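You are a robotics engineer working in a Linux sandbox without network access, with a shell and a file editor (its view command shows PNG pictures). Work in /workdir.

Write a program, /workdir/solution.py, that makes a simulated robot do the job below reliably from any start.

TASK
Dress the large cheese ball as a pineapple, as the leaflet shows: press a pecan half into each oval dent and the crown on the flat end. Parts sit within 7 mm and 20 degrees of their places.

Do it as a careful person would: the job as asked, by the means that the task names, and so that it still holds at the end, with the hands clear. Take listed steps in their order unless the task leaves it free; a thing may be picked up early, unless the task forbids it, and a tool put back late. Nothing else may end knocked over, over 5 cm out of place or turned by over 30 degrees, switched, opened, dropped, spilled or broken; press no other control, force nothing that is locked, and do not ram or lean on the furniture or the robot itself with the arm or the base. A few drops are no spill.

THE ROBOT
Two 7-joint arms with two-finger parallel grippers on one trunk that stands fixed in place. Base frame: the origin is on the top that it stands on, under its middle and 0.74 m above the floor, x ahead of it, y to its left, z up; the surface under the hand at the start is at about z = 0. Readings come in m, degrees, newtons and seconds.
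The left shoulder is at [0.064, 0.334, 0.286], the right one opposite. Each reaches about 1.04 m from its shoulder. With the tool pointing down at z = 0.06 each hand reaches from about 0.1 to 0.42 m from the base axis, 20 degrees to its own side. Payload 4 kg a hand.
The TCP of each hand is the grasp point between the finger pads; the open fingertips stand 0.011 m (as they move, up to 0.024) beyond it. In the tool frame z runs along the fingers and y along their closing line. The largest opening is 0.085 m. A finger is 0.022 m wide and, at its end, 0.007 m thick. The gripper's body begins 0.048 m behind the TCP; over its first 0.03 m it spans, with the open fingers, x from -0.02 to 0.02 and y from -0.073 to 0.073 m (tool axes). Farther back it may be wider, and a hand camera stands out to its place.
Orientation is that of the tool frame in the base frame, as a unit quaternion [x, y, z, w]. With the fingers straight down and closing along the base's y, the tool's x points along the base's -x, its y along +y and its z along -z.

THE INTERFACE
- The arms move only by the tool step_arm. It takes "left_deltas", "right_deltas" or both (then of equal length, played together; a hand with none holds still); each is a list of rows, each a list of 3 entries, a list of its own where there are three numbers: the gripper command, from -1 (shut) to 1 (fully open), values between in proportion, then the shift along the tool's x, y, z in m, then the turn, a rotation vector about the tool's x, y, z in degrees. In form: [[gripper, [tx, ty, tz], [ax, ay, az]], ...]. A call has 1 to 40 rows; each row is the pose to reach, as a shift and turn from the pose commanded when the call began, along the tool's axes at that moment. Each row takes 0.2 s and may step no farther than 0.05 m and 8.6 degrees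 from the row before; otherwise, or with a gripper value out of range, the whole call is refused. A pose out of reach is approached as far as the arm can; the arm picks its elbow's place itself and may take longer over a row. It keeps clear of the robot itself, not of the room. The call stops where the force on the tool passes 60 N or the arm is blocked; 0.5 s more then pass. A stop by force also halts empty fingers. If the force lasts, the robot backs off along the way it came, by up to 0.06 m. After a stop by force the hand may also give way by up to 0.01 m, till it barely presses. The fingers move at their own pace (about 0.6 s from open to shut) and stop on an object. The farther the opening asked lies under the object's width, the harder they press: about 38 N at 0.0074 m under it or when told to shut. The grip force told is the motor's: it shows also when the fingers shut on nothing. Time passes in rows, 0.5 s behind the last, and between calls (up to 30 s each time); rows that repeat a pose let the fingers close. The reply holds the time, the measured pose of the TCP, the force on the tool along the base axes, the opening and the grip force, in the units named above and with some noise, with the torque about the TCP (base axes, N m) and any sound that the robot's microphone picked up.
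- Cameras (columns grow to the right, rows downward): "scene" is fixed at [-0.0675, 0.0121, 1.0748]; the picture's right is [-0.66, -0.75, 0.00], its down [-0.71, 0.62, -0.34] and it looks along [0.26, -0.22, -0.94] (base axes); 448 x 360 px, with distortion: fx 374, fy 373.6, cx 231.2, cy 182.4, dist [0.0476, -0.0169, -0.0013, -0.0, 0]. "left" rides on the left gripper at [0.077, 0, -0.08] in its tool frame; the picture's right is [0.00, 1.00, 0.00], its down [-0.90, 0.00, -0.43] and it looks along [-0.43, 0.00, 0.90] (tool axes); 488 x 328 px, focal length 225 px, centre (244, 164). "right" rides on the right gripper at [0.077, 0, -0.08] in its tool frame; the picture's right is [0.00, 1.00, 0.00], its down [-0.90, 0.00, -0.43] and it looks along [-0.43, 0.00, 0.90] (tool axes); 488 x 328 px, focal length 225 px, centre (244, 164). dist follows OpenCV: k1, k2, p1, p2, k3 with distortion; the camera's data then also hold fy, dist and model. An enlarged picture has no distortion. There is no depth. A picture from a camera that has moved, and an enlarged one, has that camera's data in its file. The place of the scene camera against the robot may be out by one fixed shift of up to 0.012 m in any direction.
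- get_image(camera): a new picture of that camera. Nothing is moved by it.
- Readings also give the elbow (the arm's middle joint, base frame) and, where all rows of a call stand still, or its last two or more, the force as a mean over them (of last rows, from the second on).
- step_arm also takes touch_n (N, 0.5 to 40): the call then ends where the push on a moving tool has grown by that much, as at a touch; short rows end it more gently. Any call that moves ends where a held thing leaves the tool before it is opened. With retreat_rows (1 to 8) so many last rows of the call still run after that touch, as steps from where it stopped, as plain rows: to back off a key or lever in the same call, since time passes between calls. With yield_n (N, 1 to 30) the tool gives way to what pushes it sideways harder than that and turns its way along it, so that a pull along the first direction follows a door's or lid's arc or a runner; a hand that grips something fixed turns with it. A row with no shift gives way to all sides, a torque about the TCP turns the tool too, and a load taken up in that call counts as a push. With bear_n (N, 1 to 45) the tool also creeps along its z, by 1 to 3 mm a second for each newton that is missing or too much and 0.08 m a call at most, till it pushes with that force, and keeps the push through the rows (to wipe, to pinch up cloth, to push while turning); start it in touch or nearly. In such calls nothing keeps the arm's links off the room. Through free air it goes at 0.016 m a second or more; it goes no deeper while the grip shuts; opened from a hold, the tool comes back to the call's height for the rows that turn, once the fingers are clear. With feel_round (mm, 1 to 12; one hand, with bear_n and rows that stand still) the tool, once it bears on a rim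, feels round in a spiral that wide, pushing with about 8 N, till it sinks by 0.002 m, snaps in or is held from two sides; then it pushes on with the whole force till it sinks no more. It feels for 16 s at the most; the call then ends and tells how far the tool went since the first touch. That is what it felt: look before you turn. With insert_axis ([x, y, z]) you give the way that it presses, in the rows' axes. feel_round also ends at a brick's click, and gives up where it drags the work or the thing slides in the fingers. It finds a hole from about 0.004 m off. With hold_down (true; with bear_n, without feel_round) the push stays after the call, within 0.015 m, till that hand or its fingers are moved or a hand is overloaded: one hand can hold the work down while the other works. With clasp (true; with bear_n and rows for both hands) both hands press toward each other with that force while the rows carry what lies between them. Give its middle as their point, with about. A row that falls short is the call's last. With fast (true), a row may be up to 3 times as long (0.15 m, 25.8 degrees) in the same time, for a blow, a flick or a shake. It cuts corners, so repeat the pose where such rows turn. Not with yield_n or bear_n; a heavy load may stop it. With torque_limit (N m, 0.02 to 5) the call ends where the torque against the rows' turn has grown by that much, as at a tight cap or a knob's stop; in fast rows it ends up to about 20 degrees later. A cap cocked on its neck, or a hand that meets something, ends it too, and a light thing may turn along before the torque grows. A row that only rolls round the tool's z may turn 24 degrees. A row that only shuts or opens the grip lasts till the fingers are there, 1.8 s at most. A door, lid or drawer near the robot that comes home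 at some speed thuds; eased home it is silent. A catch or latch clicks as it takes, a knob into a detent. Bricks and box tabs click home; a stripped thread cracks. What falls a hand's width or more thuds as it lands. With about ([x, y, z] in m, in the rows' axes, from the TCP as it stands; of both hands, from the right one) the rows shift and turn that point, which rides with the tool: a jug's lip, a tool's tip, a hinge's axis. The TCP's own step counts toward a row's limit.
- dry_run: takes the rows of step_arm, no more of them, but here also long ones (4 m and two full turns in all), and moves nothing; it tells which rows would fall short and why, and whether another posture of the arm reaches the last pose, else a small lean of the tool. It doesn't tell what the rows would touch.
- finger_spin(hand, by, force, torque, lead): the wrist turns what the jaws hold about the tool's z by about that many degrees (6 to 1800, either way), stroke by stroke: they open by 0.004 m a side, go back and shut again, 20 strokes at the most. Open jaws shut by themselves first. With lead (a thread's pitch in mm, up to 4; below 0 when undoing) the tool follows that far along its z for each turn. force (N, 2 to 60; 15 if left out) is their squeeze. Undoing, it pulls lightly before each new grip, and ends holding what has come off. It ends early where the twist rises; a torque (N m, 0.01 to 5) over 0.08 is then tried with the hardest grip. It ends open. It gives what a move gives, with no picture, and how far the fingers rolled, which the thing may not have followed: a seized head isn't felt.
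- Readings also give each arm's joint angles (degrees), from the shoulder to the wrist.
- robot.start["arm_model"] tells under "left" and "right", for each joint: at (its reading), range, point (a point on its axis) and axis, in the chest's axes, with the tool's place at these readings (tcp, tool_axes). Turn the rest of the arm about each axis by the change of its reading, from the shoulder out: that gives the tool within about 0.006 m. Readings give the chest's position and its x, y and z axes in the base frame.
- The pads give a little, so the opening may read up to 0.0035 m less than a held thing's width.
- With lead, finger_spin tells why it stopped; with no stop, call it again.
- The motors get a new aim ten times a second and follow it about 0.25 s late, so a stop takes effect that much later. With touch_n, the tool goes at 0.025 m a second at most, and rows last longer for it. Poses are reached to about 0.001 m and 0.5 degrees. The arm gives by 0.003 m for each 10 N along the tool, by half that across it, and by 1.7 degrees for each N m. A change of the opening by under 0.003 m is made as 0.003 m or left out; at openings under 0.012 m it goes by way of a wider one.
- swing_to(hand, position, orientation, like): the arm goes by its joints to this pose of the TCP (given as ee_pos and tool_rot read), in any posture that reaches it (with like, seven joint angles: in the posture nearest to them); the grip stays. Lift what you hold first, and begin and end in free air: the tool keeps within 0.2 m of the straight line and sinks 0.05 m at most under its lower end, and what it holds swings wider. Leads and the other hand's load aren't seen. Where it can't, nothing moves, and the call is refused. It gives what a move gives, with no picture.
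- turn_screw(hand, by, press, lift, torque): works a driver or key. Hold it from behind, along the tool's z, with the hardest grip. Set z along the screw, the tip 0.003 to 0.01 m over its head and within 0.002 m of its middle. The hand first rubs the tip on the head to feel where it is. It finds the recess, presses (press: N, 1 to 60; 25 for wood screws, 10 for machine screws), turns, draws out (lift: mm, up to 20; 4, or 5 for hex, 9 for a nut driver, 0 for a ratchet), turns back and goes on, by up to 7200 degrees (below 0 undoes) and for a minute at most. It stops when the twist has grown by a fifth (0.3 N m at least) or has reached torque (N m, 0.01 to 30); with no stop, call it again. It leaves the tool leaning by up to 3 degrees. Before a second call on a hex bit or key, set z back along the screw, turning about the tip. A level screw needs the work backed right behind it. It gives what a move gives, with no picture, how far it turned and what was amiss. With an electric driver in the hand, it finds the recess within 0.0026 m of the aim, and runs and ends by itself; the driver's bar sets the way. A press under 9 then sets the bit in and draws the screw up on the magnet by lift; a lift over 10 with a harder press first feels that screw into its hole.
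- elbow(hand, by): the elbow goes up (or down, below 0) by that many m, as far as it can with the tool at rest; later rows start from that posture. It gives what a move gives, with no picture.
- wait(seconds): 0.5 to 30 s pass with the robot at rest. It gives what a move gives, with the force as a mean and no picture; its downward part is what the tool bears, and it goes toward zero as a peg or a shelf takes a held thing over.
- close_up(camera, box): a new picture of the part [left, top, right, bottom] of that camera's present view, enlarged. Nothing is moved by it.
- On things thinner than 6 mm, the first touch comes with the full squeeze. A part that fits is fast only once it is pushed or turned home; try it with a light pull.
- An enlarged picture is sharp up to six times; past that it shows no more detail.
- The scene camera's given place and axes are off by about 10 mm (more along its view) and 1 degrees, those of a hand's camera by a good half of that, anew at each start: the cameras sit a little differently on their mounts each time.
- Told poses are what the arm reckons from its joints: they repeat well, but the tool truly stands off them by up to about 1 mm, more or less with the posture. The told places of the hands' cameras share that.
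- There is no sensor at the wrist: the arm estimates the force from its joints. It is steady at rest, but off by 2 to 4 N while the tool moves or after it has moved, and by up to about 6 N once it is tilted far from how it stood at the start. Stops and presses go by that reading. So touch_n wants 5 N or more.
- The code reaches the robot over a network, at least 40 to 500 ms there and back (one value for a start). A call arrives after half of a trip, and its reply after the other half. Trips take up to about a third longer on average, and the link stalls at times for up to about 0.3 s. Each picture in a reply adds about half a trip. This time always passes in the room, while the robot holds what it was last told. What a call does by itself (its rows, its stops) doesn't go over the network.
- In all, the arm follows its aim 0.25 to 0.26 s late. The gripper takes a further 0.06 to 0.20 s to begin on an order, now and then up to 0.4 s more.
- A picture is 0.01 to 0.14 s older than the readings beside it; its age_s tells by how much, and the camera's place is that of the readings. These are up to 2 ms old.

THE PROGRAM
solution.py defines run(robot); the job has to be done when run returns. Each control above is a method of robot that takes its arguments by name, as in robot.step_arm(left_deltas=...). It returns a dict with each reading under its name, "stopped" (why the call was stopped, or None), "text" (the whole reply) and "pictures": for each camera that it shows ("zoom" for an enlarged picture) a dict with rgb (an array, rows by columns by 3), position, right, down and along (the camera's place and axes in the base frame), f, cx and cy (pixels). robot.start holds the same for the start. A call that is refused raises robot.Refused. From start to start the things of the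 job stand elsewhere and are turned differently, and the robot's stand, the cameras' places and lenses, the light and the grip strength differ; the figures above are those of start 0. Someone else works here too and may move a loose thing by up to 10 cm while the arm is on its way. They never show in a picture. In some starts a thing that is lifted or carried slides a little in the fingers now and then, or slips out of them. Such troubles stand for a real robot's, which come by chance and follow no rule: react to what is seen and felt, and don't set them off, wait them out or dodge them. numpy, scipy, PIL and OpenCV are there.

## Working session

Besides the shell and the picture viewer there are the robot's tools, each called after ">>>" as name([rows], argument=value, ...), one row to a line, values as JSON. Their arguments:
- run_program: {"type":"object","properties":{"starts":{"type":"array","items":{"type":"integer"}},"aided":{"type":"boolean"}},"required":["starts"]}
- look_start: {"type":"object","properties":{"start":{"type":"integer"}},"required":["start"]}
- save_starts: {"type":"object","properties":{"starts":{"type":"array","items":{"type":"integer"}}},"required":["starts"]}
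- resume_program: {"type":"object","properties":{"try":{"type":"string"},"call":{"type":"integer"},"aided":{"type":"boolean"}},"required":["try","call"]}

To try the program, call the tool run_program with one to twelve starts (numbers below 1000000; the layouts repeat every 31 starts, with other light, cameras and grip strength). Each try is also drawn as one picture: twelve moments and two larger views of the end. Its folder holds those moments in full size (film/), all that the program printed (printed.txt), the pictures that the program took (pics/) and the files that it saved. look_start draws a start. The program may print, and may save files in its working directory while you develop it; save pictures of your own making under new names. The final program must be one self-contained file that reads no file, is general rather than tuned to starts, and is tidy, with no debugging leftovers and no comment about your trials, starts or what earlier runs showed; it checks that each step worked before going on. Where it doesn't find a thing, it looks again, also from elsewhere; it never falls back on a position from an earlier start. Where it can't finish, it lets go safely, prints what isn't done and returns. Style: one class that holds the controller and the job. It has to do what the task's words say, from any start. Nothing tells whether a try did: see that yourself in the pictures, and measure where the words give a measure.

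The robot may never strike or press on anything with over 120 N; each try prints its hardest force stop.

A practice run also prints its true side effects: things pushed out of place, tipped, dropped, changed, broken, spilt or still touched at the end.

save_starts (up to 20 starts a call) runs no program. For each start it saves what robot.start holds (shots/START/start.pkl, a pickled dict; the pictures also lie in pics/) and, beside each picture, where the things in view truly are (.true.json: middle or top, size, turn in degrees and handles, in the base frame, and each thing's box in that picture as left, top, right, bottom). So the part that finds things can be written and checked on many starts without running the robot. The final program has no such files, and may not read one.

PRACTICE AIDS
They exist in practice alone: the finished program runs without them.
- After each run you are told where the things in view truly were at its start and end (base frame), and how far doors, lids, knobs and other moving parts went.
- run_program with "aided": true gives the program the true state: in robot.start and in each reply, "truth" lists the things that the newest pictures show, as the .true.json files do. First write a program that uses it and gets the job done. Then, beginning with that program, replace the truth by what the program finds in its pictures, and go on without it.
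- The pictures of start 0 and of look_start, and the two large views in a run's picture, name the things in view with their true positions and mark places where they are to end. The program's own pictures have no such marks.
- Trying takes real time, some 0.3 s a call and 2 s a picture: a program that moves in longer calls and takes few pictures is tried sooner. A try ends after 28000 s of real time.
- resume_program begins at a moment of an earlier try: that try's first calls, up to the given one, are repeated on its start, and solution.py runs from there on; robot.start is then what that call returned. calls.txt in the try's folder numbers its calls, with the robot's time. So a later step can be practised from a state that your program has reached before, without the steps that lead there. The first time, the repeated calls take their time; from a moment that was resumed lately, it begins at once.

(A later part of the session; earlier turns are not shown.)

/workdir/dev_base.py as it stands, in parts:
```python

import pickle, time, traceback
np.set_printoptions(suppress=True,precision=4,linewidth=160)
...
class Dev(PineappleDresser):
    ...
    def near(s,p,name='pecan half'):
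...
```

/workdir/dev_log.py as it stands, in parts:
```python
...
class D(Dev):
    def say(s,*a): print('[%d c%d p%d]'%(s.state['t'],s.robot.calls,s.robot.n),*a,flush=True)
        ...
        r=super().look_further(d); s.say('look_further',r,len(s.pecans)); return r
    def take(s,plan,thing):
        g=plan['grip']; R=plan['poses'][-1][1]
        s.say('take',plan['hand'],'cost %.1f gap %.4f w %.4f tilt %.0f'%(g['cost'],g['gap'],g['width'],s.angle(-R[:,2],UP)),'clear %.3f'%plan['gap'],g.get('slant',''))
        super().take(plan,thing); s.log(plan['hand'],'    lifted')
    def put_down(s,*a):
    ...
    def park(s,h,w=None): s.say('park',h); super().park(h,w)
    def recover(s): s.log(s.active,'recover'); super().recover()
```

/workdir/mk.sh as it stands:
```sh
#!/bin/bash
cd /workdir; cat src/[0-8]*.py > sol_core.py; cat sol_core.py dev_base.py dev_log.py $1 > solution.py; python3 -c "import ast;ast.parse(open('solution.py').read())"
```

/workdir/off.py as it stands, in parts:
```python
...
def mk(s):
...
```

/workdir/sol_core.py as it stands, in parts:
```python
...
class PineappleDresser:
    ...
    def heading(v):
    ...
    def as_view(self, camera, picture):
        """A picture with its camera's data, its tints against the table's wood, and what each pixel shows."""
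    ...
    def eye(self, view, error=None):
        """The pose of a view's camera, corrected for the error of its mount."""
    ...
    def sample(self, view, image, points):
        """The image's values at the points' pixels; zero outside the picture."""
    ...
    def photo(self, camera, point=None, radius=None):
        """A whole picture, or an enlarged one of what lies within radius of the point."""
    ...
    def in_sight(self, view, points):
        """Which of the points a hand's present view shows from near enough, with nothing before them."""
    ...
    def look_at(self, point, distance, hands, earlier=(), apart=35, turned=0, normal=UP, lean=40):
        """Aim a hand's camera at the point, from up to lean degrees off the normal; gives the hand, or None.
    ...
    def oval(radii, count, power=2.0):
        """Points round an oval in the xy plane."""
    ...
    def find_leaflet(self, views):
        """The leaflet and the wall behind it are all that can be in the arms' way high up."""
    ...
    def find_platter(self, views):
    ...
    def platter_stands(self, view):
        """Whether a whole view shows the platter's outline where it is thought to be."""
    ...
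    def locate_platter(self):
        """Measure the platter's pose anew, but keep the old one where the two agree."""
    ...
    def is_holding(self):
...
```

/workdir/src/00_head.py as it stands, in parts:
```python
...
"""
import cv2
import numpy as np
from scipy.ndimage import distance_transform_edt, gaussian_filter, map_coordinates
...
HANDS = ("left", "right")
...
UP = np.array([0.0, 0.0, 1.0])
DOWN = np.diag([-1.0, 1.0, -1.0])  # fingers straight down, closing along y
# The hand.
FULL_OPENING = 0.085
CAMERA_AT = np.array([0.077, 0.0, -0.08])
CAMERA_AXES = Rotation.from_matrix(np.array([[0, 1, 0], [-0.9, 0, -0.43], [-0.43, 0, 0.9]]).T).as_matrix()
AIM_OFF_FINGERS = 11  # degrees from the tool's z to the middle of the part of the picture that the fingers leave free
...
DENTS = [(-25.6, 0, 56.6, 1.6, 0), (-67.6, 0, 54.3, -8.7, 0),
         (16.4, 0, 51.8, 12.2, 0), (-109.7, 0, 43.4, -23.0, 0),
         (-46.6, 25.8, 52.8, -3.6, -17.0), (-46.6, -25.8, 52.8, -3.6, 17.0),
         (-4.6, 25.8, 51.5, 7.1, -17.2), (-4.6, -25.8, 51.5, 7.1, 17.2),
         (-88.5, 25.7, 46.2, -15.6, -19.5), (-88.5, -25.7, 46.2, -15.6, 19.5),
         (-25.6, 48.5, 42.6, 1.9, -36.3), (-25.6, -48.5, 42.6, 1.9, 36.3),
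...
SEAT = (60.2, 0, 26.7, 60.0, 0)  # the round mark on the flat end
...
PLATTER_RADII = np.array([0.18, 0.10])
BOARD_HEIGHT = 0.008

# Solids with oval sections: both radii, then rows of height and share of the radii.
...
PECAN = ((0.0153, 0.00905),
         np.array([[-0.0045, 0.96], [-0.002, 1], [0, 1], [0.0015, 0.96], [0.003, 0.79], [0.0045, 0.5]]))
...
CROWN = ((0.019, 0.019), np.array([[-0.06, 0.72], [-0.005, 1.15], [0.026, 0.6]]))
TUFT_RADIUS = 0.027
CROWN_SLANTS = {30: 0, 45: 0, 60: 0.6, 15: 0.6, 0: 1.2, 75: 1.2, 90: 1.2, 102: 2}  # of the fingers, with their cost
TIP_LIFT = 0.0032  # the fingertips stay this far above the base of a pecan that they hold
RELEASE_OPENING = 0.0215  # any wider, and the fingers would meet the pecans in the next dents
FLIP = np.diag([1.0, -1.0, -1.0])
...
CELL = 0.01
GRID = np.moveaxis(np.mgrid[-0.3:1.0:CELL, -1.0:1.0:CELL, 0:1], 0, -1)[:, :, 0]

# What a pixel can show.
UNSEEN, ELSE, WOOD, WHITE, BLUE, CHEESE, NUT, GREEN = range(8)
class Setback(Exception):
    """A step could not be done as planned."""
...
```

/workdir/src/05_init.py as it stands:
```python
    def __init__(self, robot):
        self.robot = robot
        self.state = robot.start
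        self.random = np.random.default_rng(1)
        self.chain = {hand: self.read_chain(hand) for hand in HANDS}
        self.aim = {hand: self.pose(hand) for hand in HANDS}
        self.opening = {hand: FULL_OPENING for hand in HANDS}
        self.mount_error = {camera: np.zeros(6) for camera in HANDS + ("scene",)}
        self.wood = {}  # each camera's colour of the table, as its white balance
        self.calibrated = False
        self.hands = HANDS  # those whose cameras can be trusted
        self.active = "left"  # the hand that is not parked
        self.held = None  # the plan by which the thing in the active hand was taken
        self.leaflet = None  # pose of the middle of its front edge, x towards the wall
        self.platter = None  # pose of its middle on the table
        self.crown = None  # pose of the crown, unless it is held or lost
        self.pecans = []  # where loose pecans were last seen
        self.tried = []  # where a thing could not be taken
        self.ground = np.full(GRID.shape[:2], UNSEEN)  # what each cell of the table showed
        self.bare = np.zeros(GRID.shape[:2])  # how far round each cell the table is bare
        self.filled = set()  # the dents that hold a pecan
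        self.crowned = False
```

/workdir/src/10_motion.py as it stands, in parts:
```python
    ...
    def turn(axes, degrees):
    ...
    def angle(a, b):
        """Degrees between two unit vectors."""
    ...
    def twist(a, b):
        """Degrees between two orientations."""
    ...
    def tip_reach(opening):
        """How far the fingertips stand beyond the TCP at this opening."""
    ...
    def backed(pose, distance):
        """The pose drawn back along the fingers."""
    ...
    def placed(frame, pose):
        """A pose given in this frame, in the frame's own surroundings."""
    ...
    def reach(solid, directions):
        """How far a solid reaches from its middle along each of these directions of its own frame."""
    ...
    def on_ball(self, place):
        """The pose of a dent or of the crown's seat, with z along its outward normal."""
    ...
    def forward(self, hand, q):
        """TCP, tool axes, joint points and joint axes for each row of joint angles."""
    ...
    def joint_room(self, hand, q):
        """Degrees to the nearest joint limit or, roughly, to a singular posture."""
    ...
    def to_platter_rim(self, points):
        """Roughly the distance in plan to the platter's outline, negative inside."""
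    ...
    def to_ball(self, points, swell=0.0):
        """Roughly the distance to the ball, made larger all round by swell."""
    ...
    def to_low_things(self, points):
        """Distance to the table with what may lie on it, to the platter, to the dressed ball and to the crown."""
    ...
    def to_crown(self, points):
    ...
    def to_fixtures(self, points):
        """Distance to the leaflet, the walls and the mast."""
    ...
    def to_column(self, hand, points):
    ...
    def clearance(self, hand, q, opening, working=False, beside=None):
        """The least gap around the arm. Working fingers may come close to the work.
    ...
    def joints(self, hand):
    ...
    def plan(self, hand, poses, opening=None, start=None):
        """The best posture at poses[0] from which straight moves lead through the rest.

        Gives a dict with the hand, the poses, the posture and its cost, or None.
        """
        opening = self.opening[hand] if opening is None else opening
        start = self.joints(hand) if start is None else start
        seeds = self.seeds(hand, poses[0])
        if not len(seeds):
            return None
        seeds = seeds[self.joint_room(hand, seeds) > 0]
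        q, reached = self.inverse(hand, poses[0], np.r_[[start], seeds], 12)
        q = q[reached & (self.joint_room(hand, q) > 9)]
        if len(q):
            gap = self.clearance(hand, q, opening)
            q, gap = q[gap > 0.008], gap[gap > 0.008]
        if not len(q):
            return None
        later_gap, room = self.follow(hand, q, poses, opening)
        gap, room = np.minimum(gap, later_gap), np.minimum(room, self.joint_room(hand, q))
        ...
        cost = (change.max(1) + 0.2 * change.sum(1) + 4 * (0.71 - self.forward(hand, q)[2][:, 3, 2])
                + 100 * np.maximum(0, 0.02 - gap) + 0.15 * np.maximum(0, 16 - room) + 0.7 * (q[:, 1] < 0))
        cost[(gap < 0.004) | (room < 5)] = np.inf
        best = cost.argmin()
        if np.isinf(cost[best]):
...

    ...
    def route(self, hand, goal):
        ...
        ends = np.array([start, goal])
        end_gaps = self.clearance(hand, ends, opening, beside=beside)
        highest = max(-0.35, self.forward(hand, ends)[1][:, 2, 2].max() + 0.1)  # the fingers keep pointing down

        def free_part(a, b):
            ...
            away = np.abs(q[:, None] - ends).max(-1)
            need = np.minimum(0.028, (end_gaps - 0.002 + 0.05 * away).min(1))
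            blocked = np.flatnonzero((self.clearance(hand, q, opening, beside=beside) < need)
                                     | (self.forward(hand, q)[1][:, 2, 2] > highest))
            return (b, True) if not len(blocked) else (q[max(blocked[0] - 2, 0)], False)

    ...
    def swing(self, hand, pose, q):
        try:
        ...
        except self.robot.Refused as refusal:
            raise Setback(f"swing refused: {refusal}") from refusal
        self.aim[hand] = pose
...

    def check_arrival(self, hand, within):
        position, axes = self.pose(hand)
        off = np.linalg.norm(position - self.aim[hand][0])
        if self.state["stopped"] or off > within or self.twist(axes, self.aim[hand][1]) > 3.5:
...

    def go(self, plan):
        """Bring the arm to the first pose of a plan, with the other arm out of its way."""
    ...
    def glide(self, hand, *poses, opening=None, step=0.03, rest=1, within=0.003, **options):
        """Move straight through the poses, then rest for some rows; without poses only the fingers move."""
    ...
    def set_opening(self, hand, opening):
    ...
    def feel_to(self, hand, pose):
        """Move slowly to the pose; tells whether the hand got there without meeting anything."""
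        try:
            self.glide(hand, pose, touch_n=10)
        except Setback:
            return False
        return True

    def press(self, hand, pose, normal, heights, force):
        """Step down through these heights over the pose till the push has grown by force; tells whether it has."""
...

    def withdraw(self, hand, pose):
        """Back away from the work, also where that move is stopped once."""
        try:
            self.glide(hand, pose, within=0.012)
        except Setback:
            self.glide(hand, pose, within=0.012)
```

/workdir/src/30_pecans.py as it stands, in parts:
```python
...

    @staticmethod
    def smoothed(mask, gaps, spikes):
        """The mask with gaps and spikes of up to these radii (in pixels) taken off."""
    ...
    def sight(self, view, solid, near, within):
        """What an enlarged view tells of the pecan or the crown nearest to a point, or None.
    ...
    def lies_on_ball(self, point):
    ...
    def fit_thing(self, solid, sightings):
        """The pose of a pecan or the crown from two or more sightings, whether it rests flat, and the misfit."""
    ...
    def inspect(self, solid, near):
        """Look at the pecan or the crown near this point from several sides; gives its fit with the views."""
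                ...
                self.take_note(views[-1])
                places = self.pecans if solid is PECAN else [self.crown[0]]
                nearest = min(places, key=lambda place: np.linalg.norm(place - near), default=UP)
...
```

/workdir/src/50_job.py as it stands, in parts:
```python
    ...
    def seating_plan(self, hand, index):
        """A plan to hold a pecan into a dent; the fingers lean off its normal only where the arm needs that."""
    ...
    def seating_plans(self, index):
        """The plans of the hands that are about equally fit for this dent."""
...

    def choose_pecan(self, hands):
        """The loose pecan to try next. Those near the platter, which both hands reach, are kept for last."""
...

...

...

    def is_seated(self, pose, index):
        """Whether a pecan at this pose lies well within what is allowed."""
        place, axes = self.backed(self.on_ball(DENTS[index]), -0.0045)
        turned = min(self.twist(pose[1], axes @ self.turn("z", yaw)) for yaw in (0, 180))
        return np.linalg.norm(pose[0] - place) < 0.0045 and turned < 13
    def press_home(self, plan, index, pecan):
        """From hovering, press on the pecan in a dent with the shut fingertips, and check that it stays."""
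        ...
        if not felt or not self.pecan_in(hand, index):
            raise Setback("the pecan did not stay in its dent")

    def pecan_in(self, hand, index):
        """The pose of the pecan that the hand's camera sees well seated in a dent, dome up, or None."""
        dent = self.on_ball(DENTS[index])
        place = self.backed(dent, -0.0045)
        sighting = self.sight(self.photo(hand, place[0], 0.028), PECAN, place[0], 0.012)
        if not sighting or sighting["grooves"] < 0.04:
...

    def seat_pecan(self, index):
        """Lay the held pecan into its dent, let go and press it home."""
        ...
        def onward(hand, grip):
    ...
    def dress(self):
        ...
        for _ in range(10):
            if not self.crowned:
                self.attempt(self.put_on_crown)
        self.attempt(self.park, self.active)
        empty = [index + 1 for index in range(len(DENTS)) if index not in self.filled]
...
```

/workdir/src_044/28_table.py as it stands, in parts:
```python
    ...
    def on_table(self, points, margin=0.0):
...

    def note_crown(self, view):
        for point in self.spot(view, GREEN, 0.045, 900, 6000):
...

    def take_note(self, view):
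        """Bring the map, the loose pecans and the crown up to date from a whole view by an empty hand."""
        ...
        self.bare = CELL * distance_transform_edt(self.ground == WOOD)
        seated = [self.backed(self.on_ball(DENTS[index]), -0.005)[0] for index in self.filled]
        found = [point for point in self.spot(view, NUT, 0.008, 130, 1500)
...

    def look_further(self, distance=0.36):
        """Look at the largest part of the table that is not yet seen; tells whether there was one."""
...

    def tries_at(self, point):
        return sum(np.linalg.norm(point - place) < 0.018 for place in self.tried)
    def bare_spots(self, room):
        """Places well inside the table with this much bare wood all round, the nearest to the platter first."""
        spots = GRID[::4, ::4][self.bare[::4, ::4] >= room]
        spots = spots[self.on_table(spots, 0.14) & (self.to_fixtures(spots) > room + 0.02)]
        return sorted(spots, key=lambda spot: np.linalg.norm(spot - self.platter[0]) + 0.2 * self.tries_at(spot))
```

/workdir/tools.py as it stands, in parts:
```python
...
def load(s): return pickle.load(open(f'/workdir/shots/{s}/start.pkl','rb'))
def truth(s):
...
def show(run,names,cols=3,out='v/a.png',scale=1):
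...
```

```bash
cd /workdir
cat > src/40_handling.py <<'E'

    # ------------------------------------------------------------------ taking and putting down

    def pecan_grip(self, yaw, pitch=0, slide=0.0, gap=0.006, side=np.eye(3), lift=0.0):
        """A grip on a pecan: the fingers turned by yaw from across it, leaning by pitch, slid sideways and lifted.

        Gives the tool's pose in the pecan's frame, and over the spot on which the pecan is put down again.
        """
        width = 2 * self.reach(PECAN, self.turn("z", yaw)[:, 1])
        axes, lower = self.turn("y", pitch) @ DOWN, np.copysign(1, pitch)
        corner = [lower * np.interp(abs(pitch), (0, 15, 30, 45, 65), (11, 4.5, 1.5, 0, -2)) / 1000 + slide, 0,
                  (0.0016 if pitch else TIP_LIFT) + lift - 0.0045]
        tcp = corner + lower * 0.011 * axes[:, 0] - self.tip_reach(width) * axes[:, 2]
        pose = self.placed((np.zeros(3), self.turn("z", yaw)), (tcp, axes))
        cost = (np.interp(abs((yaw + 90) % 180 - 90), (0, 20, 40, 90), (0, 1, 3, 1.5)) + abs(pitch) / 15
                + 200 * abs(slide) + 300 * (0.006 - gap) + 400 * abs(lift))
        return {"pose": self.placed((np.zeros(3), side), pose), "rest": (pose[0] + 0.0055 * UP, pose[1]),
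                "width": width, "gap": gap, "depth": 0, "cost": cost}

    def plain_grips(self, gaps=(0.006,)):
        """The grips in which a pecan can be pressed into a dent."""
        return [self.pecan_grip(yaw, gap=gap) for yaw in (0, 180) for gap in gaps]

    def shifting_grips(self, side):
        """The grips by which a pecan can be brought to a better place."""
        leans = [(0, slide) for slide in (0, 0.0045, -0.0045, 0.009, -0.009)]
        leans += [(pitch, 0) for pitch in (15, -15, 30, -30, 45, -45)]
        return [self.pecan_grip(yaw + half_turn, pitch, slide, gap, side, lift)
                for yaw in (0, 20, -20, 40, -40, 90) for half_turn in (0, 180) for pitch, slide in leans
                for gap in (0.006, 0.003) for lift in ((0, 0.0025) if side is FLIP else (0,))]

    def flipping_grips(self):
        """Taken from low on one side and let go from low on the other, a pecan tips over onto its base."""
        rest = np.array([-0.02, 0, 0.027]), self.turn("y", -50) @ DOWN
        return [dict(self.pecan_grip(yaw, 65, side=FLIP), rest=rest) for yaw in (0, 180)]

    def edge_grips(self, pose):
        """A pecan that stands on its edge is taken by its ends and let go leaning, so that it falls onto its base."""
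        way = np.sign(pose[1][2, 1])
        grips = [self.pecan_grip(yaw, 0, slide, gap, self.turn("x", -90 * way), lift) for yaw in (90, 270)
                 for slide in (0, 0.007, -0.007) for gap in (0.006, 0.003) for lift in (-0.004, 0)]
        return [dict(grip, rest=self.placed((0.019 * UP, self.turn("x", 35 * way)), grip["pose"])) for grip in grips]

    @staticmethod
    def palm_depth(slant):
        """How far the TCP goes past the middle of the tuft till the palm meets its top; zero for a plain grip."""
        top = np.hypot(TUFT_RADIUS * np.sin(np.radians(slant)), TUFT_TOP * np.cos(np.radians(slant)))
        return PALM - top if slant in PALM_SLANTS else 0

    def crown_grips(self, pose):
        """Grips on the crown's tuft, the fingers slanted to its axis and closing about level.

        Where the slant allows it, the crown is put down standing.
        """
        grips = []
        for slant, cost in {**PALM_SLANTS, **PLAIN_SLANTS}.items():
            resting = (0.059 * UP, np.eye(3)) if slant <= 60 else ((TUFT_RADIUS + 0.003) * UP, pose[1])
            for side in range(0, 360, 30 if pose[1][2, 2] > 0.9 else 10):
                for roll in (0, 180):
                    grip = np.zeros(3), self.turn("zyz", [roll, slant, side]) @ DOWN
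                    closing, pointing = (pose[1] @ grip[1])[2, 1:]
                    if abs(closing) < 0.1 and pointing < -0.45:
                        depth = self.palm_depth(slant)
                        grips.append({"pose": grip, "rest": self.placed(resting, self.backed(grip, -depth)),
                                      "width": 2 * TUFT_RADIUS, "gap": 0.012, "depth": depth, "cost": cost,
                                      "slant": slant, "roll": roll})
        return grips

    def finger_room(self, tool, width, gap):
        """Points all through the room that the ends of the fingers need to close on a thing of this width."""
        half = width / 2 + gap
        local = np.stack(np.meshgrid(np.linspace(-0.011, 0.011, 5), np.outer([1, -1], [half, half + 0.007]),
                                     self.tip_reach(width) - np.array([0, 0.005, 0.012, 0.025])), -1)
        return (tool[0] + local.reshape(-1, 1, 3) @ tool[1].T + self.oval(min(0.4 * gap, 0.003), 6)).reshape(-1, 3)

    def over_platter(self, points):
        """Whether all points are clear of the table and of the platter with its raised rim."""
        return (points[:, 2] > np.interp(self.to_platter_rim(points), *PLATTER_PROFILE) + 0.0008).all()

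    def fingers_fit(self, tool, grip, thing):
        """Whether the views show that all the room which the fingers need round the thing is empty."""
        place, points = thing["pose"][0], self.finger_room(tool, grip["width"], grip["gap"])
        if not self.over_platter(points) or self.to_ball(points).min() < (-0.004 if self.lies_on_ball(place) else 0.003):
            return False
        if thing["solid"] is CROWN:
            return True
        empty = points[:, 2] > place[2] + 0.018
        for view in thing["views"]:
            kinds = self.sample(view, view["kinds"], points)
            empty |= (kinds == WOOD) | (points[:, 2] > BOARD_HEIGHT + 0.0008) & ~np.isin(kinds, (UNSEEN, NUT))
        return empty.all() and self.to_crown(points).min() > -0.002

    def way_to(self, tool, solid=PECAN):
        """From hovering over a grip down into it."""
        hover = self.backed(tool, 0.035)[0] + (0.03 if solid is PECAN else 0.05) * UP, tool[1]
        return [hover, self.backed(tool, 0.02), tool]

    def taking_plan(self, thing, grips, hands, onward=lambda hand, grip: 0):
        """The best plan to take the thing by one of the grips; onward gives the cost of what follows, or None."""
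        plans = []
        for grip in sorted(grips, key=lambda grip: grip["cost"]):
            if plans and grip["cost"] > plans[0]["grip"]["cost"] + 1.1:
                break
            tool = self.placed(thing["pose"], grip["pose"])
            if "views" in thing and not self.fingers_fit(tool, grip, thing):
                continue
            for hand in hands:
                later = onward(hand, grip)
                if later is None:
                    continue
                plan = self.plan(hand, self.way_to(tool, thing["solid"]), grip["width"] + 2 * grip["gap"])
                if plan:
                    cost = plan["cost"] + 2 * grip["cost"] + later + 1.5 * (hand != self.active)
                    plans.append(dict(plan, grip=grip, cost=cost))
        return self.cheapest(plans)

    def confirm(self, hand, thing):
        """Make sure from hovering that the thing still lies there; gives its pose, measured more closely."""
        place, axes = thing["pose"]
        if thing["solid"] is PECAN:
            sighting = self.sight(self.photo(hand, place, 0.028), PECAN, place, 0.014)
            if sighting and np.linalg.norm(np.cross(sighting["ray"], place - sighting["eye"])) < 0.003:
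                closer, turned = self.fit_thing(PECAN, thing["sightings"] + [sighting])["pose"]
                turned = turned @ self.turn("z", 180 * (turned[:, 0] @ axes[:, 0] < 0))
                return (closer, turned) if self.twist(turned, axes) < 12 else (place, axes)
        view = self.photo(hand)
        if thing["solid"] is CROWN and self.crown_shows(view) > 0.7:
            return place, axes
        self.take_note(view)
        raise Setback("it is not under the hand")

    def take(self, plan, thing, for_ball=False):
        """Hover, make sure that the thing still lies there, close the fingers on it and lift it."""
        hand, grip, solid = plan["hand"], plan["grip"], thing["solid"]
        self.set_opening(hand, grip["width"] + 2 * grip["gap"])
        self.go(plan)
        pose = self.confirm(hand, thing)
        hover, above, tool = self.way_to(self.placed(pose, grip["pose"]), solid)
        self.glide(hand, above)
        if not self.feel_to(hand, tool):
            raise Setback("the fingers met something")
        if grip["depth"]:
            self.press(hand, self.backed(tool, -grip["depth"]), pose[1][:, 2], PALM_STEPS, 6)
        self.set_opening(hand, grip["width"] - 0.009)
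        if not self.is_holding(hand) and solid is PECAN:
            self.set_opening(hand, 0.009)
        if not self.is_holding(hand):
            raise Setback("the fingers closed on nothing")
        self.held = {"hand": hand, "grip": grip, "solid": solid, "tries": 3 * for_ball}
        if solid is PECAN:
            self.forget_pecan(pose[0])
        else:
            self.crown = None
        self.glide(hand, above, hover, within=0.006)

    def holds(self, solid):
        """Whether the hand holds such a thing, ready for the ball; any other is put down."""
        if self.held and (self.held["solid"] is not solid or not self.held["tries"]):
            self.put_down()
        if self.held:
            self.held["tries"] -= 1
        return bool(self.held)

    def putting_plan(self, room, usable):
        """A plan to put the held thing down where there is this much room and the spot is usable, or None."""
        hand, grip = self.held["hand"], self.held["grip"]
        for place in self.bare_spots(room)[:60]:
            plans = []
            for spot in [(place, self.turn("z", yaw)) for yaw in range(0, 360, 45)]:
                poses = self.way_to(self.placed(spot, grip["rest"]), self.held["solid"])
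                plan = self.plan(hand, poses, grip["width"] + 0.012)
                if plan:
                    plans.append(dict(plan, spot=spot))
            for plan in sorted(plans, key=lambda plan: plan["cost"]):
                if usable(plan["spot"]):
                    return plan
        return None

    def put_down(self, usable=lambda spot: True):
        """Lay the held thing on a bare spot, one that is usable if there is any."""
        hand, grip, solid = self.held["hand"], self.held["grip"], self.held["solid"]
        plan = (self.putting_plan(0.065, usable) or self.putting_plan(0.04, usable)
                or self.putting_plan(0.03, lambda spot: True))
        if not plan:
            raise Setback("there is no bare spot within reach")
        (hover, above, tool), place = plan["poses"], plan["spot"][0]
        self.tried.append(place)
        self.go(plan)
        self.glide(hand, above)
        self.feel_to(hand, tool)
        self.tried.pop()
        self.held = None
        self.map_ground(place, 0.015, ELSE)
        if solid is PECAN:
            self.pecans.append(place + 0.006 * UP)
        else:
            self.crown = place + 0.06 * UP, np.eye(3)
        self.set_opening(hand, grip["width"] + (0.006 if solid is PECAN else 0.02))
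        self.withdraw(hand, above, hover)
E
python3 - <<'E'
import re
def sub(p,a,b,n=1):
    s=open(p).read(); assert a in s,(p,a); open(p,'w').write(s.replace(a,b,n))
h='src/00_head.py'
s=open(h).read(); i=s.index('CROWN_SLANTS'); j=s.index('\n',i)+1
s=s[:i]+'''TUFT_TOP = 0.04
# Degrees between the fingers and the crown's axis, each with its cost. At the small slants the palm touches the tuft
# and goes on pushing while the fingers open, so that they cannot tear the crown off again.
PALM_SLANTS = {0: 0, 7: 0.5, 14: 1}
PLAIN_SLANTS = {30: 1.2, 45: 1.2, 60: 1.2, 75: 2, 90: 2.4, 102: 3}
PALM_STEPS = np.r_[0.009, 0.006, np.arange(0.004, -0.0091, -0.001)]
'''+s[j:]
open(h,'w').write(s)
sub(h,"FULL_OPENING = 0.085\n","FULL_OPENING = 0.085\nPALM = 0.048  # behind the TCP\n")
sub(h,"BOARD_HEIGHT = 0.008\n","PLATTER_PROFILE = (-0.02, -0.012, -0.004, 0.002, 0.003), (0.0082, 0.0105, 0.014, 0.014, 0)  # from its rim, height\nBOARD_HEIGHT = 0.008\n")
sub(h,"# What a pixel can show.","# Seconds after which the robot gives up.\nTIME_FOR_PECANS = 4500\nTIME_FOR_CROWN = 1000\n\n# What a pixel can show.")
i='src/05_init.py'
sub(i,"        self.held = None  # the plan by which the thing in the active hand was taken\n","        self.held = None  # what the active hand holds, in which grip, and how often it may still go to the ball\n        self.refused = []  # postures that a swing could not pass\n")
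sub(i,"        self.tried = []  # where a thing could not be taken\n","        self.tried = []  # where a thing was to be taken or put down\n        self.dropped = None  # where a thing last slipped out of the fingers\n")
sub(i,"        self.crowned = False\n","        self.crowned = False\n        self.deadline = TIME_FOR_PECANS\n\n")
m='src/10_motion.py'
sub(m,"""                + 100 * np.maximum(0, 0.02 - gap) + 0.15 * np.maximum(0, 16 - room) + 0.7 * (q[:, 1] < 0))""",
"""                + 100 * np.maximum(0, 0.02 - gap) + 0.15 * np.maximum(0, 16 - room) + 0.7 * (q[:, 1] < 0)
                + 3 * self.refusals_near(q, 0.25))""")
sub(m,"""    @staticmethod
    def cheapest(plans):""","""    def refusals_near(self, q, radians):
        return (np.abs(q[:, None] - np.reshape(self.refused, (-1, 7))).max(-1) < radians).sum(1)

    @staticmethod
    def cheapest(plans):""")
sub(m,"""        end_gaps = self.clearance(hand, ends, opening, beside=beside)
""","""        end_gaps, end_rooms = self.clearance(hand, ends, opening, beside=beside), self.joint_room(hand, ends)
""")
sub(m,"""            need = np.minimum(0.028, (end_gaps - 0.002 + 0.05 * away).min(1))
            blocked = np.flatnonzero((self.clearance(hand, q, opening, beside=beside) < need)
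                                     | (self.forward(hand, q)[1][:, 2, 2] > highest))
""","""            gap = np.minimum(0.028, (end_gaps - 0.002 + 0.05 * away).min(1))
            room = np.minimum(3, (end_rooms - 4 + 5 * away).min(1))
            blocked = np.flatnonzero((self.clearance(hand, q, opening, beside=beside) < gap)
                                     | (self.joint_room(hand, q) < room) | (self.forward(hand, q)[1][:, 2, 2] > highest)
                                     | (self.refusals_near(q, 0.12) > 0) & (away.min(1) > 0.2))
""")
sub(m,"""            raise Setback(f"swing refused: {refusal}") from refusal""","""            self.refused += [q, (q + self.joints(hand)) / 2]
            raise Setback(f"swing refused: {refusal}") from refusal""")
sub(m,"""    def check_arrival(self, hand, within):
        position, axes = self.pose(hand)
""","""    def is_holding(self, hand):
        return self.state[hand + "_grip_width"] > self.opening[hand] + 0.003 and self.state[hand + "_grip_force"] > 3

    def check_arrival(self, hand, within):
        position, axes = self.pose(hand)
        if self.held and not self.is_holding(self.held["hand"]):
            self.held, self.dropped, self.aim[hand] = None, self.pose(self.active)[0] * [1, 1, 0], (position, axes)
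            self.map_ground(self.dropped, 0.2, UNSEEN)
            raise Setback("it slipped out of the fingers")
""")
sub(m,"""        try:
            self.glide(hand, pose, touch_n=10)
        except Setback:
            return False
        return True
""","""        held = self.held
        try:
            self.glide(hand, pose, touch_n=10)
        except Setback:
            if held is not self.held:
                raise
            return False
        return True
""")
sub(m,"""    def withdraw(self, hand, pose):
        \"\"\"Back away from the work, also where that move is stopped once.\"\"\"
        try:
            self.glide(hand, pose, within=0.012)
        except Setback:
            self.glide(hand, pose, within=0.012)
""","""    def withdraw(self, hand, *poses):
        \"\"\"Back away from the work through the poses, also where such a move is stopped once.\"\"\"
        for pose in poses:
            try:
                self.glide(hand, pose, within=0.012)
            except Setback:
                self.glide(hand, pose, within=0.012)
""")
t='src/28_table.py'
s=open(t).read()
i=s.index("    def note_crown"); j=s.index("    def take_note")
s=s[:i]+'''    def crown_shows(self, view):
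        """The share of green where the middle of the crown's tuft should show."""
        core = self.crown[0] + self.oval(0.012, 12) @ view["axes"].T
        return (self.sample(view, view["kinds"], core) == GREEN).mean()

    def note_crown(self, view):
        for point in self.spot(view, GREEN, 0.045, 900, 6000):
            if self.crown is None or self.to_crown(point) > 0:
                self.crown = np.r_[point[:2], 0.06], np.eye(3)

'''+s[j:]
s=s.replace('''        if not self.crowned:
            self.note_crown(view)
        eye''','''        if self.crown and not self.crown_shows(view) and self.in_sight(view, self.crown[0][None])[0]:
            self.crown = None
        self.note_crown(view)
        eye''')
i=s.index("    def look_further"); j=s.index("    def tries_at")
s=s[:i]+'''    def forget_pecan(self, place):
        self.pecans = [pecan for pecan in self.pecans if np.linalg.norm(pecan - place) > 0.014]

    def map_ground(self, point, radius, kind):
        self.ground[np.linalg.norm((GRID - point)[..., :2], axis=-1) < radius] = kind
        self.bare = CELL * distance_transform_edt(self.ground == WOOD)

    def look_further(self, distance=0.36):
        """Look at the most likely part of the table that is not yet seen; tells whether there was one."""
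        unseen = (self.ground == UNSEEN) & self.on_table(GRID, -0.02) & (self.to_ball(GRID + 0.012 * UP) > 0.01)
        unseen &= np.min([self.to_fixtures(GRID), *(self.to_column(hand, GRID) for hand in HANDS)], 0) > 0.01
        unseen &= np.linalg.norm(GRID - self.platter[0], axis=-1) < 0.75
        if not unseen.any() or not self.has_time():
            return False
        middle = self.platter[0] if self.dropped is None else self.dropped
        likely = unseen * np.exp(-np.linalg.norm(GRID - middle, axis=-1) / 0.2)
        point = GRID[np.unravel_index((gaussian_filter(likely, 6) * unseen).argmax(), unseen.shape)]
        hand = self.look_at(point, distance, self.hands)
        if hand:
            self.take_note(self.photo(hand))
        self.ground[(self.ground == UNSEEN) & (np.linalg.norm(GRID - point, axis=-1) < 0.07)] = ELSE
        return True

'''+s[j:]
s=s.replace('''        spots = spots[self.on_table(spots, 0.14) & (self.to_fixtures(spots) > room + 0.02)]
''','''        open_room = np.min([self.to_fixtures(spots), *(self.to_column(hand, spots) for hand in HANDS)], 0)
        spots = spots[self.on_table(spots, 0.14) & (open_room > room + 0.03)]
''')
open(t,'w').write(s)
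sub('src/30_pecans.py',"places = self.pecans if solid is PECAN else [self.crown[0]]","places = self.pecans if solid is PECAN else (self.crown or ())[:1]")
j='src/50_job.py'
s=open(j).read()
a=s.index("    def choose_pecan"); b=s.index("    def is_seated")
s=s[:a]+'''    def choose_pecan(self, index, hands):
        """The loose pecan to try next. Those near the platter, which both hands reach, are kept for last."""
        def order(pecan):
            if self.lies_on_ball(pecan):
                off = [np.linalg.norm(pecan - self.pecan_place(dent)[0]) for dent in range(len(DENTS))]
                waiting = min(off) < 0.008 and np.argmin(off) != index
                return self.tries_at(pecan) + (2 if waiting else -2)
            reaching = [hand for hand in hands if np.linalg.norm(pecan - self.chain[hand]["point"][1]) < 0.7]
            return (self.tries_at(pecan) + 0.7 * (not reaching) + 0.15 * (self.active not in reaching)
                    - 0.5 * np.linalg.norm(pecan - self.platter[0]))

        for distance in (0.36, 0.28):
            patience = 2 if len(self.pecans) + len(self.filled) >= len(DENTS) else 0
            while min(map(self.tries_at, self.pecans), default=99) > patience and self.look_further(distance):
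                pass
            if self.pecans:
                return min(self.pecans, key=order)
            self.ground[:] = UNSEEN
        raise Setback("no loose pecan is seen")

    def shift_pecan(self, pecan, hands):
        """Turn a pecan over, or lay it flat where one of these hands can take it in a plain grip."""
        pose = pecan["pose"]
        upside_down = pose[1][2, 2] < 0
        if abs(pose[1][2, 1]) > 0.85:
            plan = self.taking_plan(pecan, self.edge_grips(pose), self.hands)
        else:
            plan = upside_down and pecan["flat"] and self.taking_plan(pecan, self.flipping_grips(), self.hands)
        side = FLIP if upside_down and not plan else np.eye(3)
        plan = plan or self.taking_plan(pecan, self.shifting_grips(side), self.hands)
        if not plan:
            if self.to_crown(pose[0] + 0.05 * UP) < 0.1 and not self.crowned:
                return self.shift_crown(self.measure_crown(), self.crowning_ways())
            raise Setback("no grip fits the pecan")
        self.take(plan, pecan)
        grips, hands = (self.flipping_grips(), self.hands) if side is FLIP else (self.plain_grips(), hands)
        self.put_down(lambda spot: self.taking_plan({"solid": PECAN, "pose": self.placed(spot, (0.0045 * UP, side))},
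                                                    grips, hands))

    def pecan_place(self, index):
        return self.backed(self.on_ball(DENTS[index]), -0.0045)

'''+s[b:]
s=s.replace("place, axes = self.backed(self.on_ball(DENTS[index]), -0.0045)\n        turned","place, axes = self.pecan_place(index)\n        turned")
s=s.replace("""        dent = self.on_ball(DENTS[index])
        place = self.backed(dent, -0.0045)
""","""        dent, place = self.on_ball(DENTS[index]), self.pecan_place(index)
""")
a=s.index("    def seat_pecan")
s=s[:a]+'''    def hover_at_ball(self, planner):
        """Go to the first pose of a plan; if the platter has moved, measure it and plan anew. Gives the plan."""
        for again in (False, True):
            plan = planner()
            if not plan:
                raise Setback("that place on the ball is out of reach")
            self.go(plan)
            if again or self.platter_stands(self.photo(plan["hand"])):
                return plan
            self.locate_platter()

    def seat_pecan(self, index):
        """Lay the held pecan into its dent, let go and press it home."""
        hand = self.held["hand"]
        plan = self.hover_at_ball(lambda: self.seating_plan(hand, index))
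        hover, tool = plan["poses"]
        heights = np.r_[0.007, 0.005, 0.0035, np.arange(0.002, -0.003, -0.0007)]
        self.press(hand, tool, self.on_ball(DENTS[index])[1][:, 2], heights, 2.5)
        self.held = None
        self.set_opening(hand, RELEASE_OPENING)
        self.withdraw(hand, hover)
        pecan = self.pecan_in(hand, index)
        if not pecan:
            raise Setback("the pecan does not lie well in its dent")
        self.press_home(plan, index, pecan)

    def fill_dent(self, index):
        """One try to fill a dent; it may end with a pecan only brought into a better place."""
        if self.holds(PECAN):
            return self.seat_pecan(index)
        plans = self.seating_plans(index)
        hands = [plan["hand"] for plan in plans]
        self.tried.append(self.choose_pecan(index, hands))
        if self.tries_at(self.tried[-1]) % 4 == 0:
            self.forget_pecan(self.tried[-1])
        pecan = self.inspect(PECAN, self.tried[-1])
        place = self.tried[-1] = pecan["pose"][0]
        if any(self.is_seated(pecan["pose"], other) for other in self.filled):
            return self.forget_pecan(place)
        if self.is_seated(pecan["pose"], index):
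            plan = self.cheapest(plans)
            self.go(plan)
            return self.press_home(plan, index, pecan["pose"])
        ready = pecan["flat"] and pecan["pose"][1][2, 2] > 0
        plan = ready and self.taking_plan(pecan, self.plain_grips((0.006, 0.0035, 0.002)), hands)
        if plan:
            self.take(plan, pecan, for_ball=True)
            self.seat_pecan(index)
        elif not ready or self.tries_at(place) > 1 or all(map(self.tries_at, self.pecans)):
            self.shift_pecan(pecan, hands)

    def firm_up(self, index):
        """Press a seated pecan once more, since the fingers may have loosened it while laying its neighbours."""
        self.holds(None)
        hand = min(self.seating_plans(index), key=lambda plan: plan["cost"] + 3 * (plan["hand"] != self.active))["hand"]
        self.set_opening(hand, 0.03)
        plan = self.hover_at_ball(lambda: self.seating_plan(hand, index))
        pecan = self.pecan_in(hand, index)
        self.filled.discard(index)
        if not pecan:
            raise Setback("a pecan has left its place")
        self.press_home(plan, index, pecan)

    # ------------------------------------------------------------------ the crown

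    def crowning_plan(self, hand, slant, roll):
        """A plan to hold the crown onto the flat end in this grip, and to draw the open fingers back."""
        seat, plans = self.on_ball(SEAT), []
        normal = seat[1][:, 2]
        for side in (180, 165, 195, 150, 210, 130, 230):
            axes = seat[1] @ self.turn("zyz", [roll, slant, side]) @ DOWN
            tool = self.backed((seat[0] + 0.059 * normal, axes), -self.palm_depth(slant))
            before = tool[0] + 0.015 * normal, axes
            poses = [(before[0] + 0.02 * normal + 0.03 * UP, axes), before, tool, before, self.backed(before, 0.065)]
            plan = self.over_platter(self.finger_room(tool, 2 * TUFT_RADIUS, 0.008)) and self.plan(hand, poses, 0.07)
            if plan:
                plans.append(dict(plan, cost=plan["cost"] + abs(side - 180) / 50))
        return self.cheapest(plans)

    def crowning_ways(self, any_grip=False):
        """What crowning costs for each hand, slant and roll; plain grips count only where the palm cannot push."""
        ways = {}
        for slants in (PALM_SLANTS, PLAIN_SLANTS):
            if any_grip or not ways:
                for way in product(self.hands, slants, (0, 180)):
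                    plan = self.crowning_plan(*way)
                    if plan:
                        ways[way] = 0.5 * plan["cost"]
        return ways

    def crown_taking_plan(self, crown, ways):
        return self.taking_plan(crown, self.crown_grips(crown["pose"]), self.hands,
                                lambda hand, grip: ways.get((hand, grip["slant"], grip["roll"])))

    def shift_crown(self, crown, ways):
        """Bring the crown to a free spot from which it can be taken to the ball in one of these ways."""
        plan = self.taking_plan(crown, self.crown_grips(crown["pose"]), self.hands)
        if not plan:
            raise Setback("no grip fits the crown")
        self.take(plan, crown)
        resting = (0.06 * UP, np.eye(3)) if plan["grip"]["slant"] <= 60 else (TUFT_RADIUS * UP, crown["pose"][1])
        self.put_down(lambda spot: all(np.linalg.norm(spot[0] - pecan) > 0.12 for pecan in self.pecans)
                      and self.crown_taking_plan({"solid": CROWN, "pose": self.placed(spot, resting)}, ways))

    def measure_crown(self):
        """Inspect the crown, after a search if its place is not known."""
        for distance in (0.42, 0.34):
            if self.crown is None:
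                self.note_crown(self.photo("scene"))
            while self.crown is None and self.look_further(distance):
                pass
            if self.crown:
                crown = self.inspect(CROWN, self.crown[0])
                self.crown = crown["pose"]
                return crown
            self.ground[:] = UNSEEN
        raise Setback("the crown is not seen")

    def crown_error(self):
        """How far the crown is from the middle of the flat end; infinite unless it stands on that."""
        seat = self.on_ball(SEAT)
        offset = (self.backed(self.crown, 0.03)[0] - seat[0]) @ seat[1]
        on_seat = abs(offset[2] - 0.029) < 0.008 and self.angle(self.crown[1][:, 2], seat[1][:, 2]) < 9
        return np.linalg.norm(offset[:2]) if on_seat else np.inf

    def press_crown(self):
        """Press the held crown onto the flat end, and keep pushing while the fingers open."""
        hand, grip = self.held["hand"], self.held["grip"]
        _, before, tool, _, clear = self.hover_at_ball(
            lambda: self.crowning_plan(hand, grip["slant"], grip["roll"]))["poses"]
        seat = self.on_ball(SEAT)
        normal = seat[1][:, 2]
        self.glide(hand, before)
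        if not self.press(hand, tool, normal, PALM_STEPS, 7):
            raise Setback("the crown did not meet the flat end")
        self.held, self.crown = None, (seat[0] + 0.059 * normal, seat[1])
        further = self.aim[hand][0] - (0.001 if grip["depth"] else 0.003) * normal, tool[1]
        self.glide(hand, further, opening=0.07, step=0.001, rest=3, within=0.012)
        self.glide(hand, before, step=0.003, within=0.012)
        self.withdraw(hand, clear)

    def put_on_crown(self, tries):
        """One try to put the crown on; it counts once the crown is seen to stay there."""
        if self.holds(CROWN):
            return self.press_crown()
        crown, allowed = self.measure_crown(), min(0.004 + 0.0003 * tries, 0.006)
        if allowed < self.crown_error() < 0.015:
            self.locate_platter()
            self.crown = crown["pose"]
        if self.crown_error() <= allowed:
            self.crowned = True
            return
        ways = self.crowning_ways(any_grip=tries > 7)
        plan = self.crown_taking_plan(crown, ways)
        if plan:
            self.take(plan, crown, for_ball=True)
            self.press_crown()
        else:
            self.shift_crown(crown, ways)

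    # ------------------------------------------------------------------ the job

    def has_time(self):
        return self.state["t"] < self.deadline

    def get_bearings(self):
        views = [self.as_view(camera, picture) for camera, picture in self.robot.start["pictures"].items()]
        self.find_leaflet(views)
        self.find_platter(views)
        for view in views:
            if view["camera"] in HANDS:
                self.take_note(view)
            self.note_crown(view)
        while self.crown is None and self.look_further(0.42):
            pass

    def recover(self):
        """After a setback: get clear of the work and, if the hand was at the platter, look that over."""
        hand = self.active
        pose = self.aim[hand] = self.pose(hand)
        if self.to_low_things(self.backed(pose, -0.02)[0]) < 0.025:
            if not self.held and self.is_holding(hand):
                self.set_opening(hand, min(self.state[hand + "_grip_width"] + 0.007, FULL_OPENING))
            self.withdraw(hand, *self.way_to(pose)[1::-1])
        if self.calibrated and self.to_platter_rim(pose[0]) < 0.04 and self.has_time():
            self.locate_platter()

    def attempt(self, step, *arguments):
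        """Run a step; after a setback, make ready for the next one."""
        for action in (lambda: step(*arguments), self.recover, self.recover, self.recover):
            try:
                return action()
            except (Setback, ValueError, self.robot.Refused) as setback:
                print(f"Setback: {setback}.")

    def fill_dents(self):
        for index in range(len(DENTS)):
            for _ in range(15):
                if index not in self.filled and self.has_time():
                    self.attempt(self.fill_dent, index)

    def finish(self):
        """Empty the hand, take it away and tell what is not done."""
        for _ in range(3):
            self.attempt(self.holds, None)
        self.attempt(self.park, self.active)
        empty = [index + 1 for index in range(len(DENTS)) if index not in self.filled]
        if empty:
            print(f"Not done: no pecan sits in dents {empty}.")
        if not self.crowned:
            print("Not done: the crown does not sit on the flat end.")

    def dress(self):
        self.get_bearings()
        for _ in range(3):
            if not self.calibrated:
                self.attempt(self.calibrate)
        self.fill_dents()
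        for index in sorted(self.filled):
            self.attempt(self.firm_up, index)
        self.fill_dents()
        self.deadline = self.state["t"] + TIME_FOR_CROWN
        for tries in range(20):
            if not self.crowned and self.has_time():
                self.attempt(self.put_on_crown, tries)
        self.finish()
'''
s=s.replace('''            raise Setback("the pecan did not stay in its dent")
''','''            raise Setback("the pecan did not stay in its dent")
        self.filled.add(index)
        self.forget_pecan(pecan[0])
''')
open(j,'w').write(s)
sub(h,"import cv2\n","from itertools import product\n\nimport cv2\n")
sub('src/28_table.py',"seated = [self.backed(self.on_ball(DENTS[index]), -0.005)[0] for index in self.filled]","seated = [self.pecan_place(index)[0] for index in self.filled]")
E
grep -n "forget_table\|find_crown\|is_holding()" src/*.py; awk 'length>120{print FILENAME": "FNR}' src/*.py
```

```text
src/40_handling.py: 83
```

```bash
cd /workdir && python3 - <<'E'
def sub(p,a,b,n=1):
    s=open(p).read(); assert a in s,(p,a); open(p,'w').write(s.replace(a,b,n))
h='src/40_handling.py'
sub(h,"""        if not self.over_platter(points) or self.to_ball(points).min() < (-0.004 if self.lies_on_ball(place) else 0.003):
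""","""        margin = -0.004 if self.lies_on_ball(place) else 0.003
        if not self.over_platter(points) or self.to_ball(points).min() < margin:
""")
s=open(h).read(); a=s.index("        way = np.sign(pose[1][2, 1])"); b=s.index("    @staticmethod\n    def palm_depth")
s=s[:a]+'''        way, grips = np.sign(pose[1][2, 1]), []
        for yaw, slide, gap, lift in product((90, 270), (0, 0.007, -0.007), (0.006, 0.003), (-0.004, 0)):
            grip = self.pecan_grip(yaw, 0, slide, gap, self.turn("x", -90 * way), lift)
            leaning = (0.014 + abs(slide)) * UP, self.turn("x", 35 * way)
            grips.append(dict(grip, rest=self.placed(leaning, grip["pose"])))
        return grips

'''+s[b:]
open(h,'w').write(s)
j='src/50_job.py'
s=open(j).read(); a=s.index("        for distance in (0.36, 0.28):\n            patience"); b=s.index("    def shift_pecan")
s=s[:a]+'''        def fewest_tries():
            return min(map(self.tries_at, self.pecans), default=4)

        patience = 2 if len(self.pecans) + len(self.filled) >= len(DENTS) else 0
        while fewest_tries() > patience and self.look_further():
            pass
        if fewest_tries() in (4, 9):
            self.ground[:] = UNSEEN
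            while fewest_tries() > 2 and self.look_further(0.28):
                pass
        if not self.pecans:
            raise Setback("no loose pecan is seen")
        return min(self.pecans, key=order)

'''+s[b:]
s=s.replace('''        if self.tries_at(self.tried[-1]) % 4 == 0:
            self.forget_pecan(self.tried[-1])
''','')
open(j,'w').write(s)
l='dev_log.py'
sub(l,"def take(s,plan,thing):","def take(s,plan,thing,for_ball=False):")
sub(l,"super().take(plan,thing);","super().take(plan,thing,for_ball);")
sub(l,"    def recover(s):","""    def crown_error(s):
        r=super().crown_error(); c=s.near(s.platter[0],'pineapple crown'); b=s.near(s.platter[0],'large cheese ball'); m=''
        if c and b:
            keep=s.platter; s.platter=(np.r_[b['centre'][:2],0],s.turn('z',b['yaw'])); seat=s.on_ball(SEAT); s.platter=keep
            m=((c['centre']-seat[0])@seat[1]*1e3).round(0),c['tilt']
        s.say('   crown error %.1f'%(1e3*r),'TRUE',m); return r
    def locate_platter(s): s.say('locate_platter'); super().locate_platter()
    def firm_up(s,i): s.say('=== firm',i); super().firm_up(i)
    def put_on_crown(s,i): s.say('=== crown',i); super().put_on_crown(i)
    def route(s,h,g):
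        t=time.process_time(); r=super().route(h,g); t=time.process_time()-t
        if r is None or t>3: s.say('   route',h,r and len(r),'%.1fs'%t,np.degrees(s.joints(h)).round(),np.degrees(g).round())
        return r
    def attempt(s,step,*a):
        def f(*a):
            try: return step(*a)
            except ValueError: traceback.print_exc(file=sys.stdout); raise
        super().attempt(f,*a)
    def final(s):
        T={}
        for cam in ('scene',):
            s.robot.get_image(camera=cam)
        tr=s.robot.truth
        if not tr: return ''
        b=s.near(s.platter[0],'large cheese ball')
        if not b: return 'ball hidden'
        s.platter=(np.r_[b['centre'][:2],0],s.turn('z',b['yaw'])); out=[]
        for i in range(14):
            c,R=s.pecan_place(i); t=s.near(c)
            out.append('%.0f/%.0f'%(1e3*np.linalg.norm(t['centre']-c),abs((t['yaw']-s.heading(R[:,0])+90)%180-90)) if t else '-')
        c=s.near(s.platter[0],'pineapple crown'); seat=s.on_ball(SEAT)
        return ' '.join(out)+' crown '+(str((((c['centre']-seat[0])@seat[1]*1e3).round(0),c['tilt'])) if c else '-')
    def recover(s):""")
sub('dev_base.py',"import pickle, time, traceback","import pickle, sys, time, traceback")
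E
cat > dev5.py <<'E'
def run(robot):
    so=sys.stdout; sys.stdout=open('log.txt','w'); t0=time.time(); d=D(robot); d.deadline=2600
    try: d.dress()
    except Exception: traceback.print_exc(file=sys.stdout); traceback.print_exc(file=so)
    d.say('end real',time.time()-t0,'cpu',time.process_time()); f=d.final(); d.say('FINAL',f); sys.stdout.close(); sys.stdout=so
    print('filled',len(d.filled),'crowned',d.crowned,'setbacks',open('log.txt').read().count('Setback'),f)
E
cat > t.py <<'E'
from off import *
import time
Ls=pickle.load(open('v/L.pkl','rb'))
for s in (0,5,13,25,26,28):
    d=mk(s); T=truth(s); d.leaflet,d.platter=Ls[s]; d.state=dict(d.state)
    cr=[t for t in T if t['name']=='pineapple crown'][0]; d.crown=(np.r_[cr['centre'][:2],.06],np.eye(3))
    stat=[]
    def travel(hand,w,pose):
        if w is None: stat.append(None); raise Setback('no way')
        stat.append(len(w)); d.state[hand+'_joint angles']=np.degrees(w[-1]); d.aim[hand]=pose
    d.travel=travel; t0=time.time()
    P=[t for t in T if t['name']=='pecan half']
    for i,t in enumerate(P):
        try:
            e=[]
            for k in range(2):
                h=d.look_at(np.array(t['centre']),.19,HANDS,e); e.append(d.aim[h][1])
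            pl=d.taking_plan({'solid':PECAN,'pose':(np.array(t['centre']),d.turn('z',t['yaw']))},d.plain_grips(),HANDS)
            if pl: d.go(pl)
            d.go(d.cheapest(d.seating_plans(i)))
        except (Setback,KeyError) as e: print(e)
    t1=time.time(); W=d.crowning_ways(); t2=time.time(); c=d.crown_taking_plan({'solid':CROWN,'pose':d.crown},W)
    print(s,len(stat),'none',stat.count(None),'multi',sum(x is not None and x>1 for x in stat),'%.0fs'%(t1-t0),'ways %.1fs'%(t2-t1),{k:round(v,1) for k,v in W.items() if k[2]==0},c and (c['hand'],c['grip']['slant']),flush=True)
E
python3 t.py; awk 'length>120{print FILENAME": "FNR}' src/*.py
```

```text
nowhere to park the left arm
nowhere to park the left arm
0 50 none 0 multi 6 5s ways 0.5s {('right', 0, 0): np.float64(2.0), ('right', 7, 0): np.float64(1.4), ('right', 14, 0): np.float64(1.1)} ('right', 0)
nowhere to park the right arm
nowhere to park the left arm
5 63 none 0 multi 24 10s ways 2.1s {('left', 30, 0): np.float64(1.5), ('left', 45, 0): np.float64(1.3), ('left', 60, 0): np.float64(1.2), ('left', 75, 0): np.float64(1.4), ('left', 90, 0): np.float64(1.6), ('left', 102, 0): np.float64(1.8), ('right', 45, 0): np.float64(1.8), ('right', 60, 0): np.float64(1.2), ('right', 75, 0): np.float64(1.0), ('right', 90, 0): np.float64(1.1), ('right', 102, 0): np.float64(1.2)} ('right', 60)
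nowhere to park the left arm
nowhere to park the right arm
13 57 none 0 multi 24 27s ways 1.3s {('left', 60, 0): np.float64(2.3), ('left', 75, 0): np.float64(1.7), ('left', 90, 0): np.float64(1.7), ('left', 102, 0): np.float64(1.7), ('right', 75, 0): np.float64(1.8), ('right', 90, 0): np.float64(1.1), ('right', 102, 0): np.float64(1.0)} None
nowhere to park the left arm
nowhere to park the right arm
25 53 none 0 multi 12 6s ways 0.1s {('right', 14, 0): np.float64(2.9)} ('right', 14)
nowhere to park the right arm
nowhere to park the right arm
nowhere to park the left arm
nowhere to park the left arm
26 57 none 0 multi 8 6s ways 0.5s {('left', 14, 0): np.float64(1.4)} None
nowhere to park the left arm
nowhere to park the left arm
28 59 none 0 multi 23 8s ways 0.2s {('right', 14, 0): np.float64(2.1)} ('right', 14)
```

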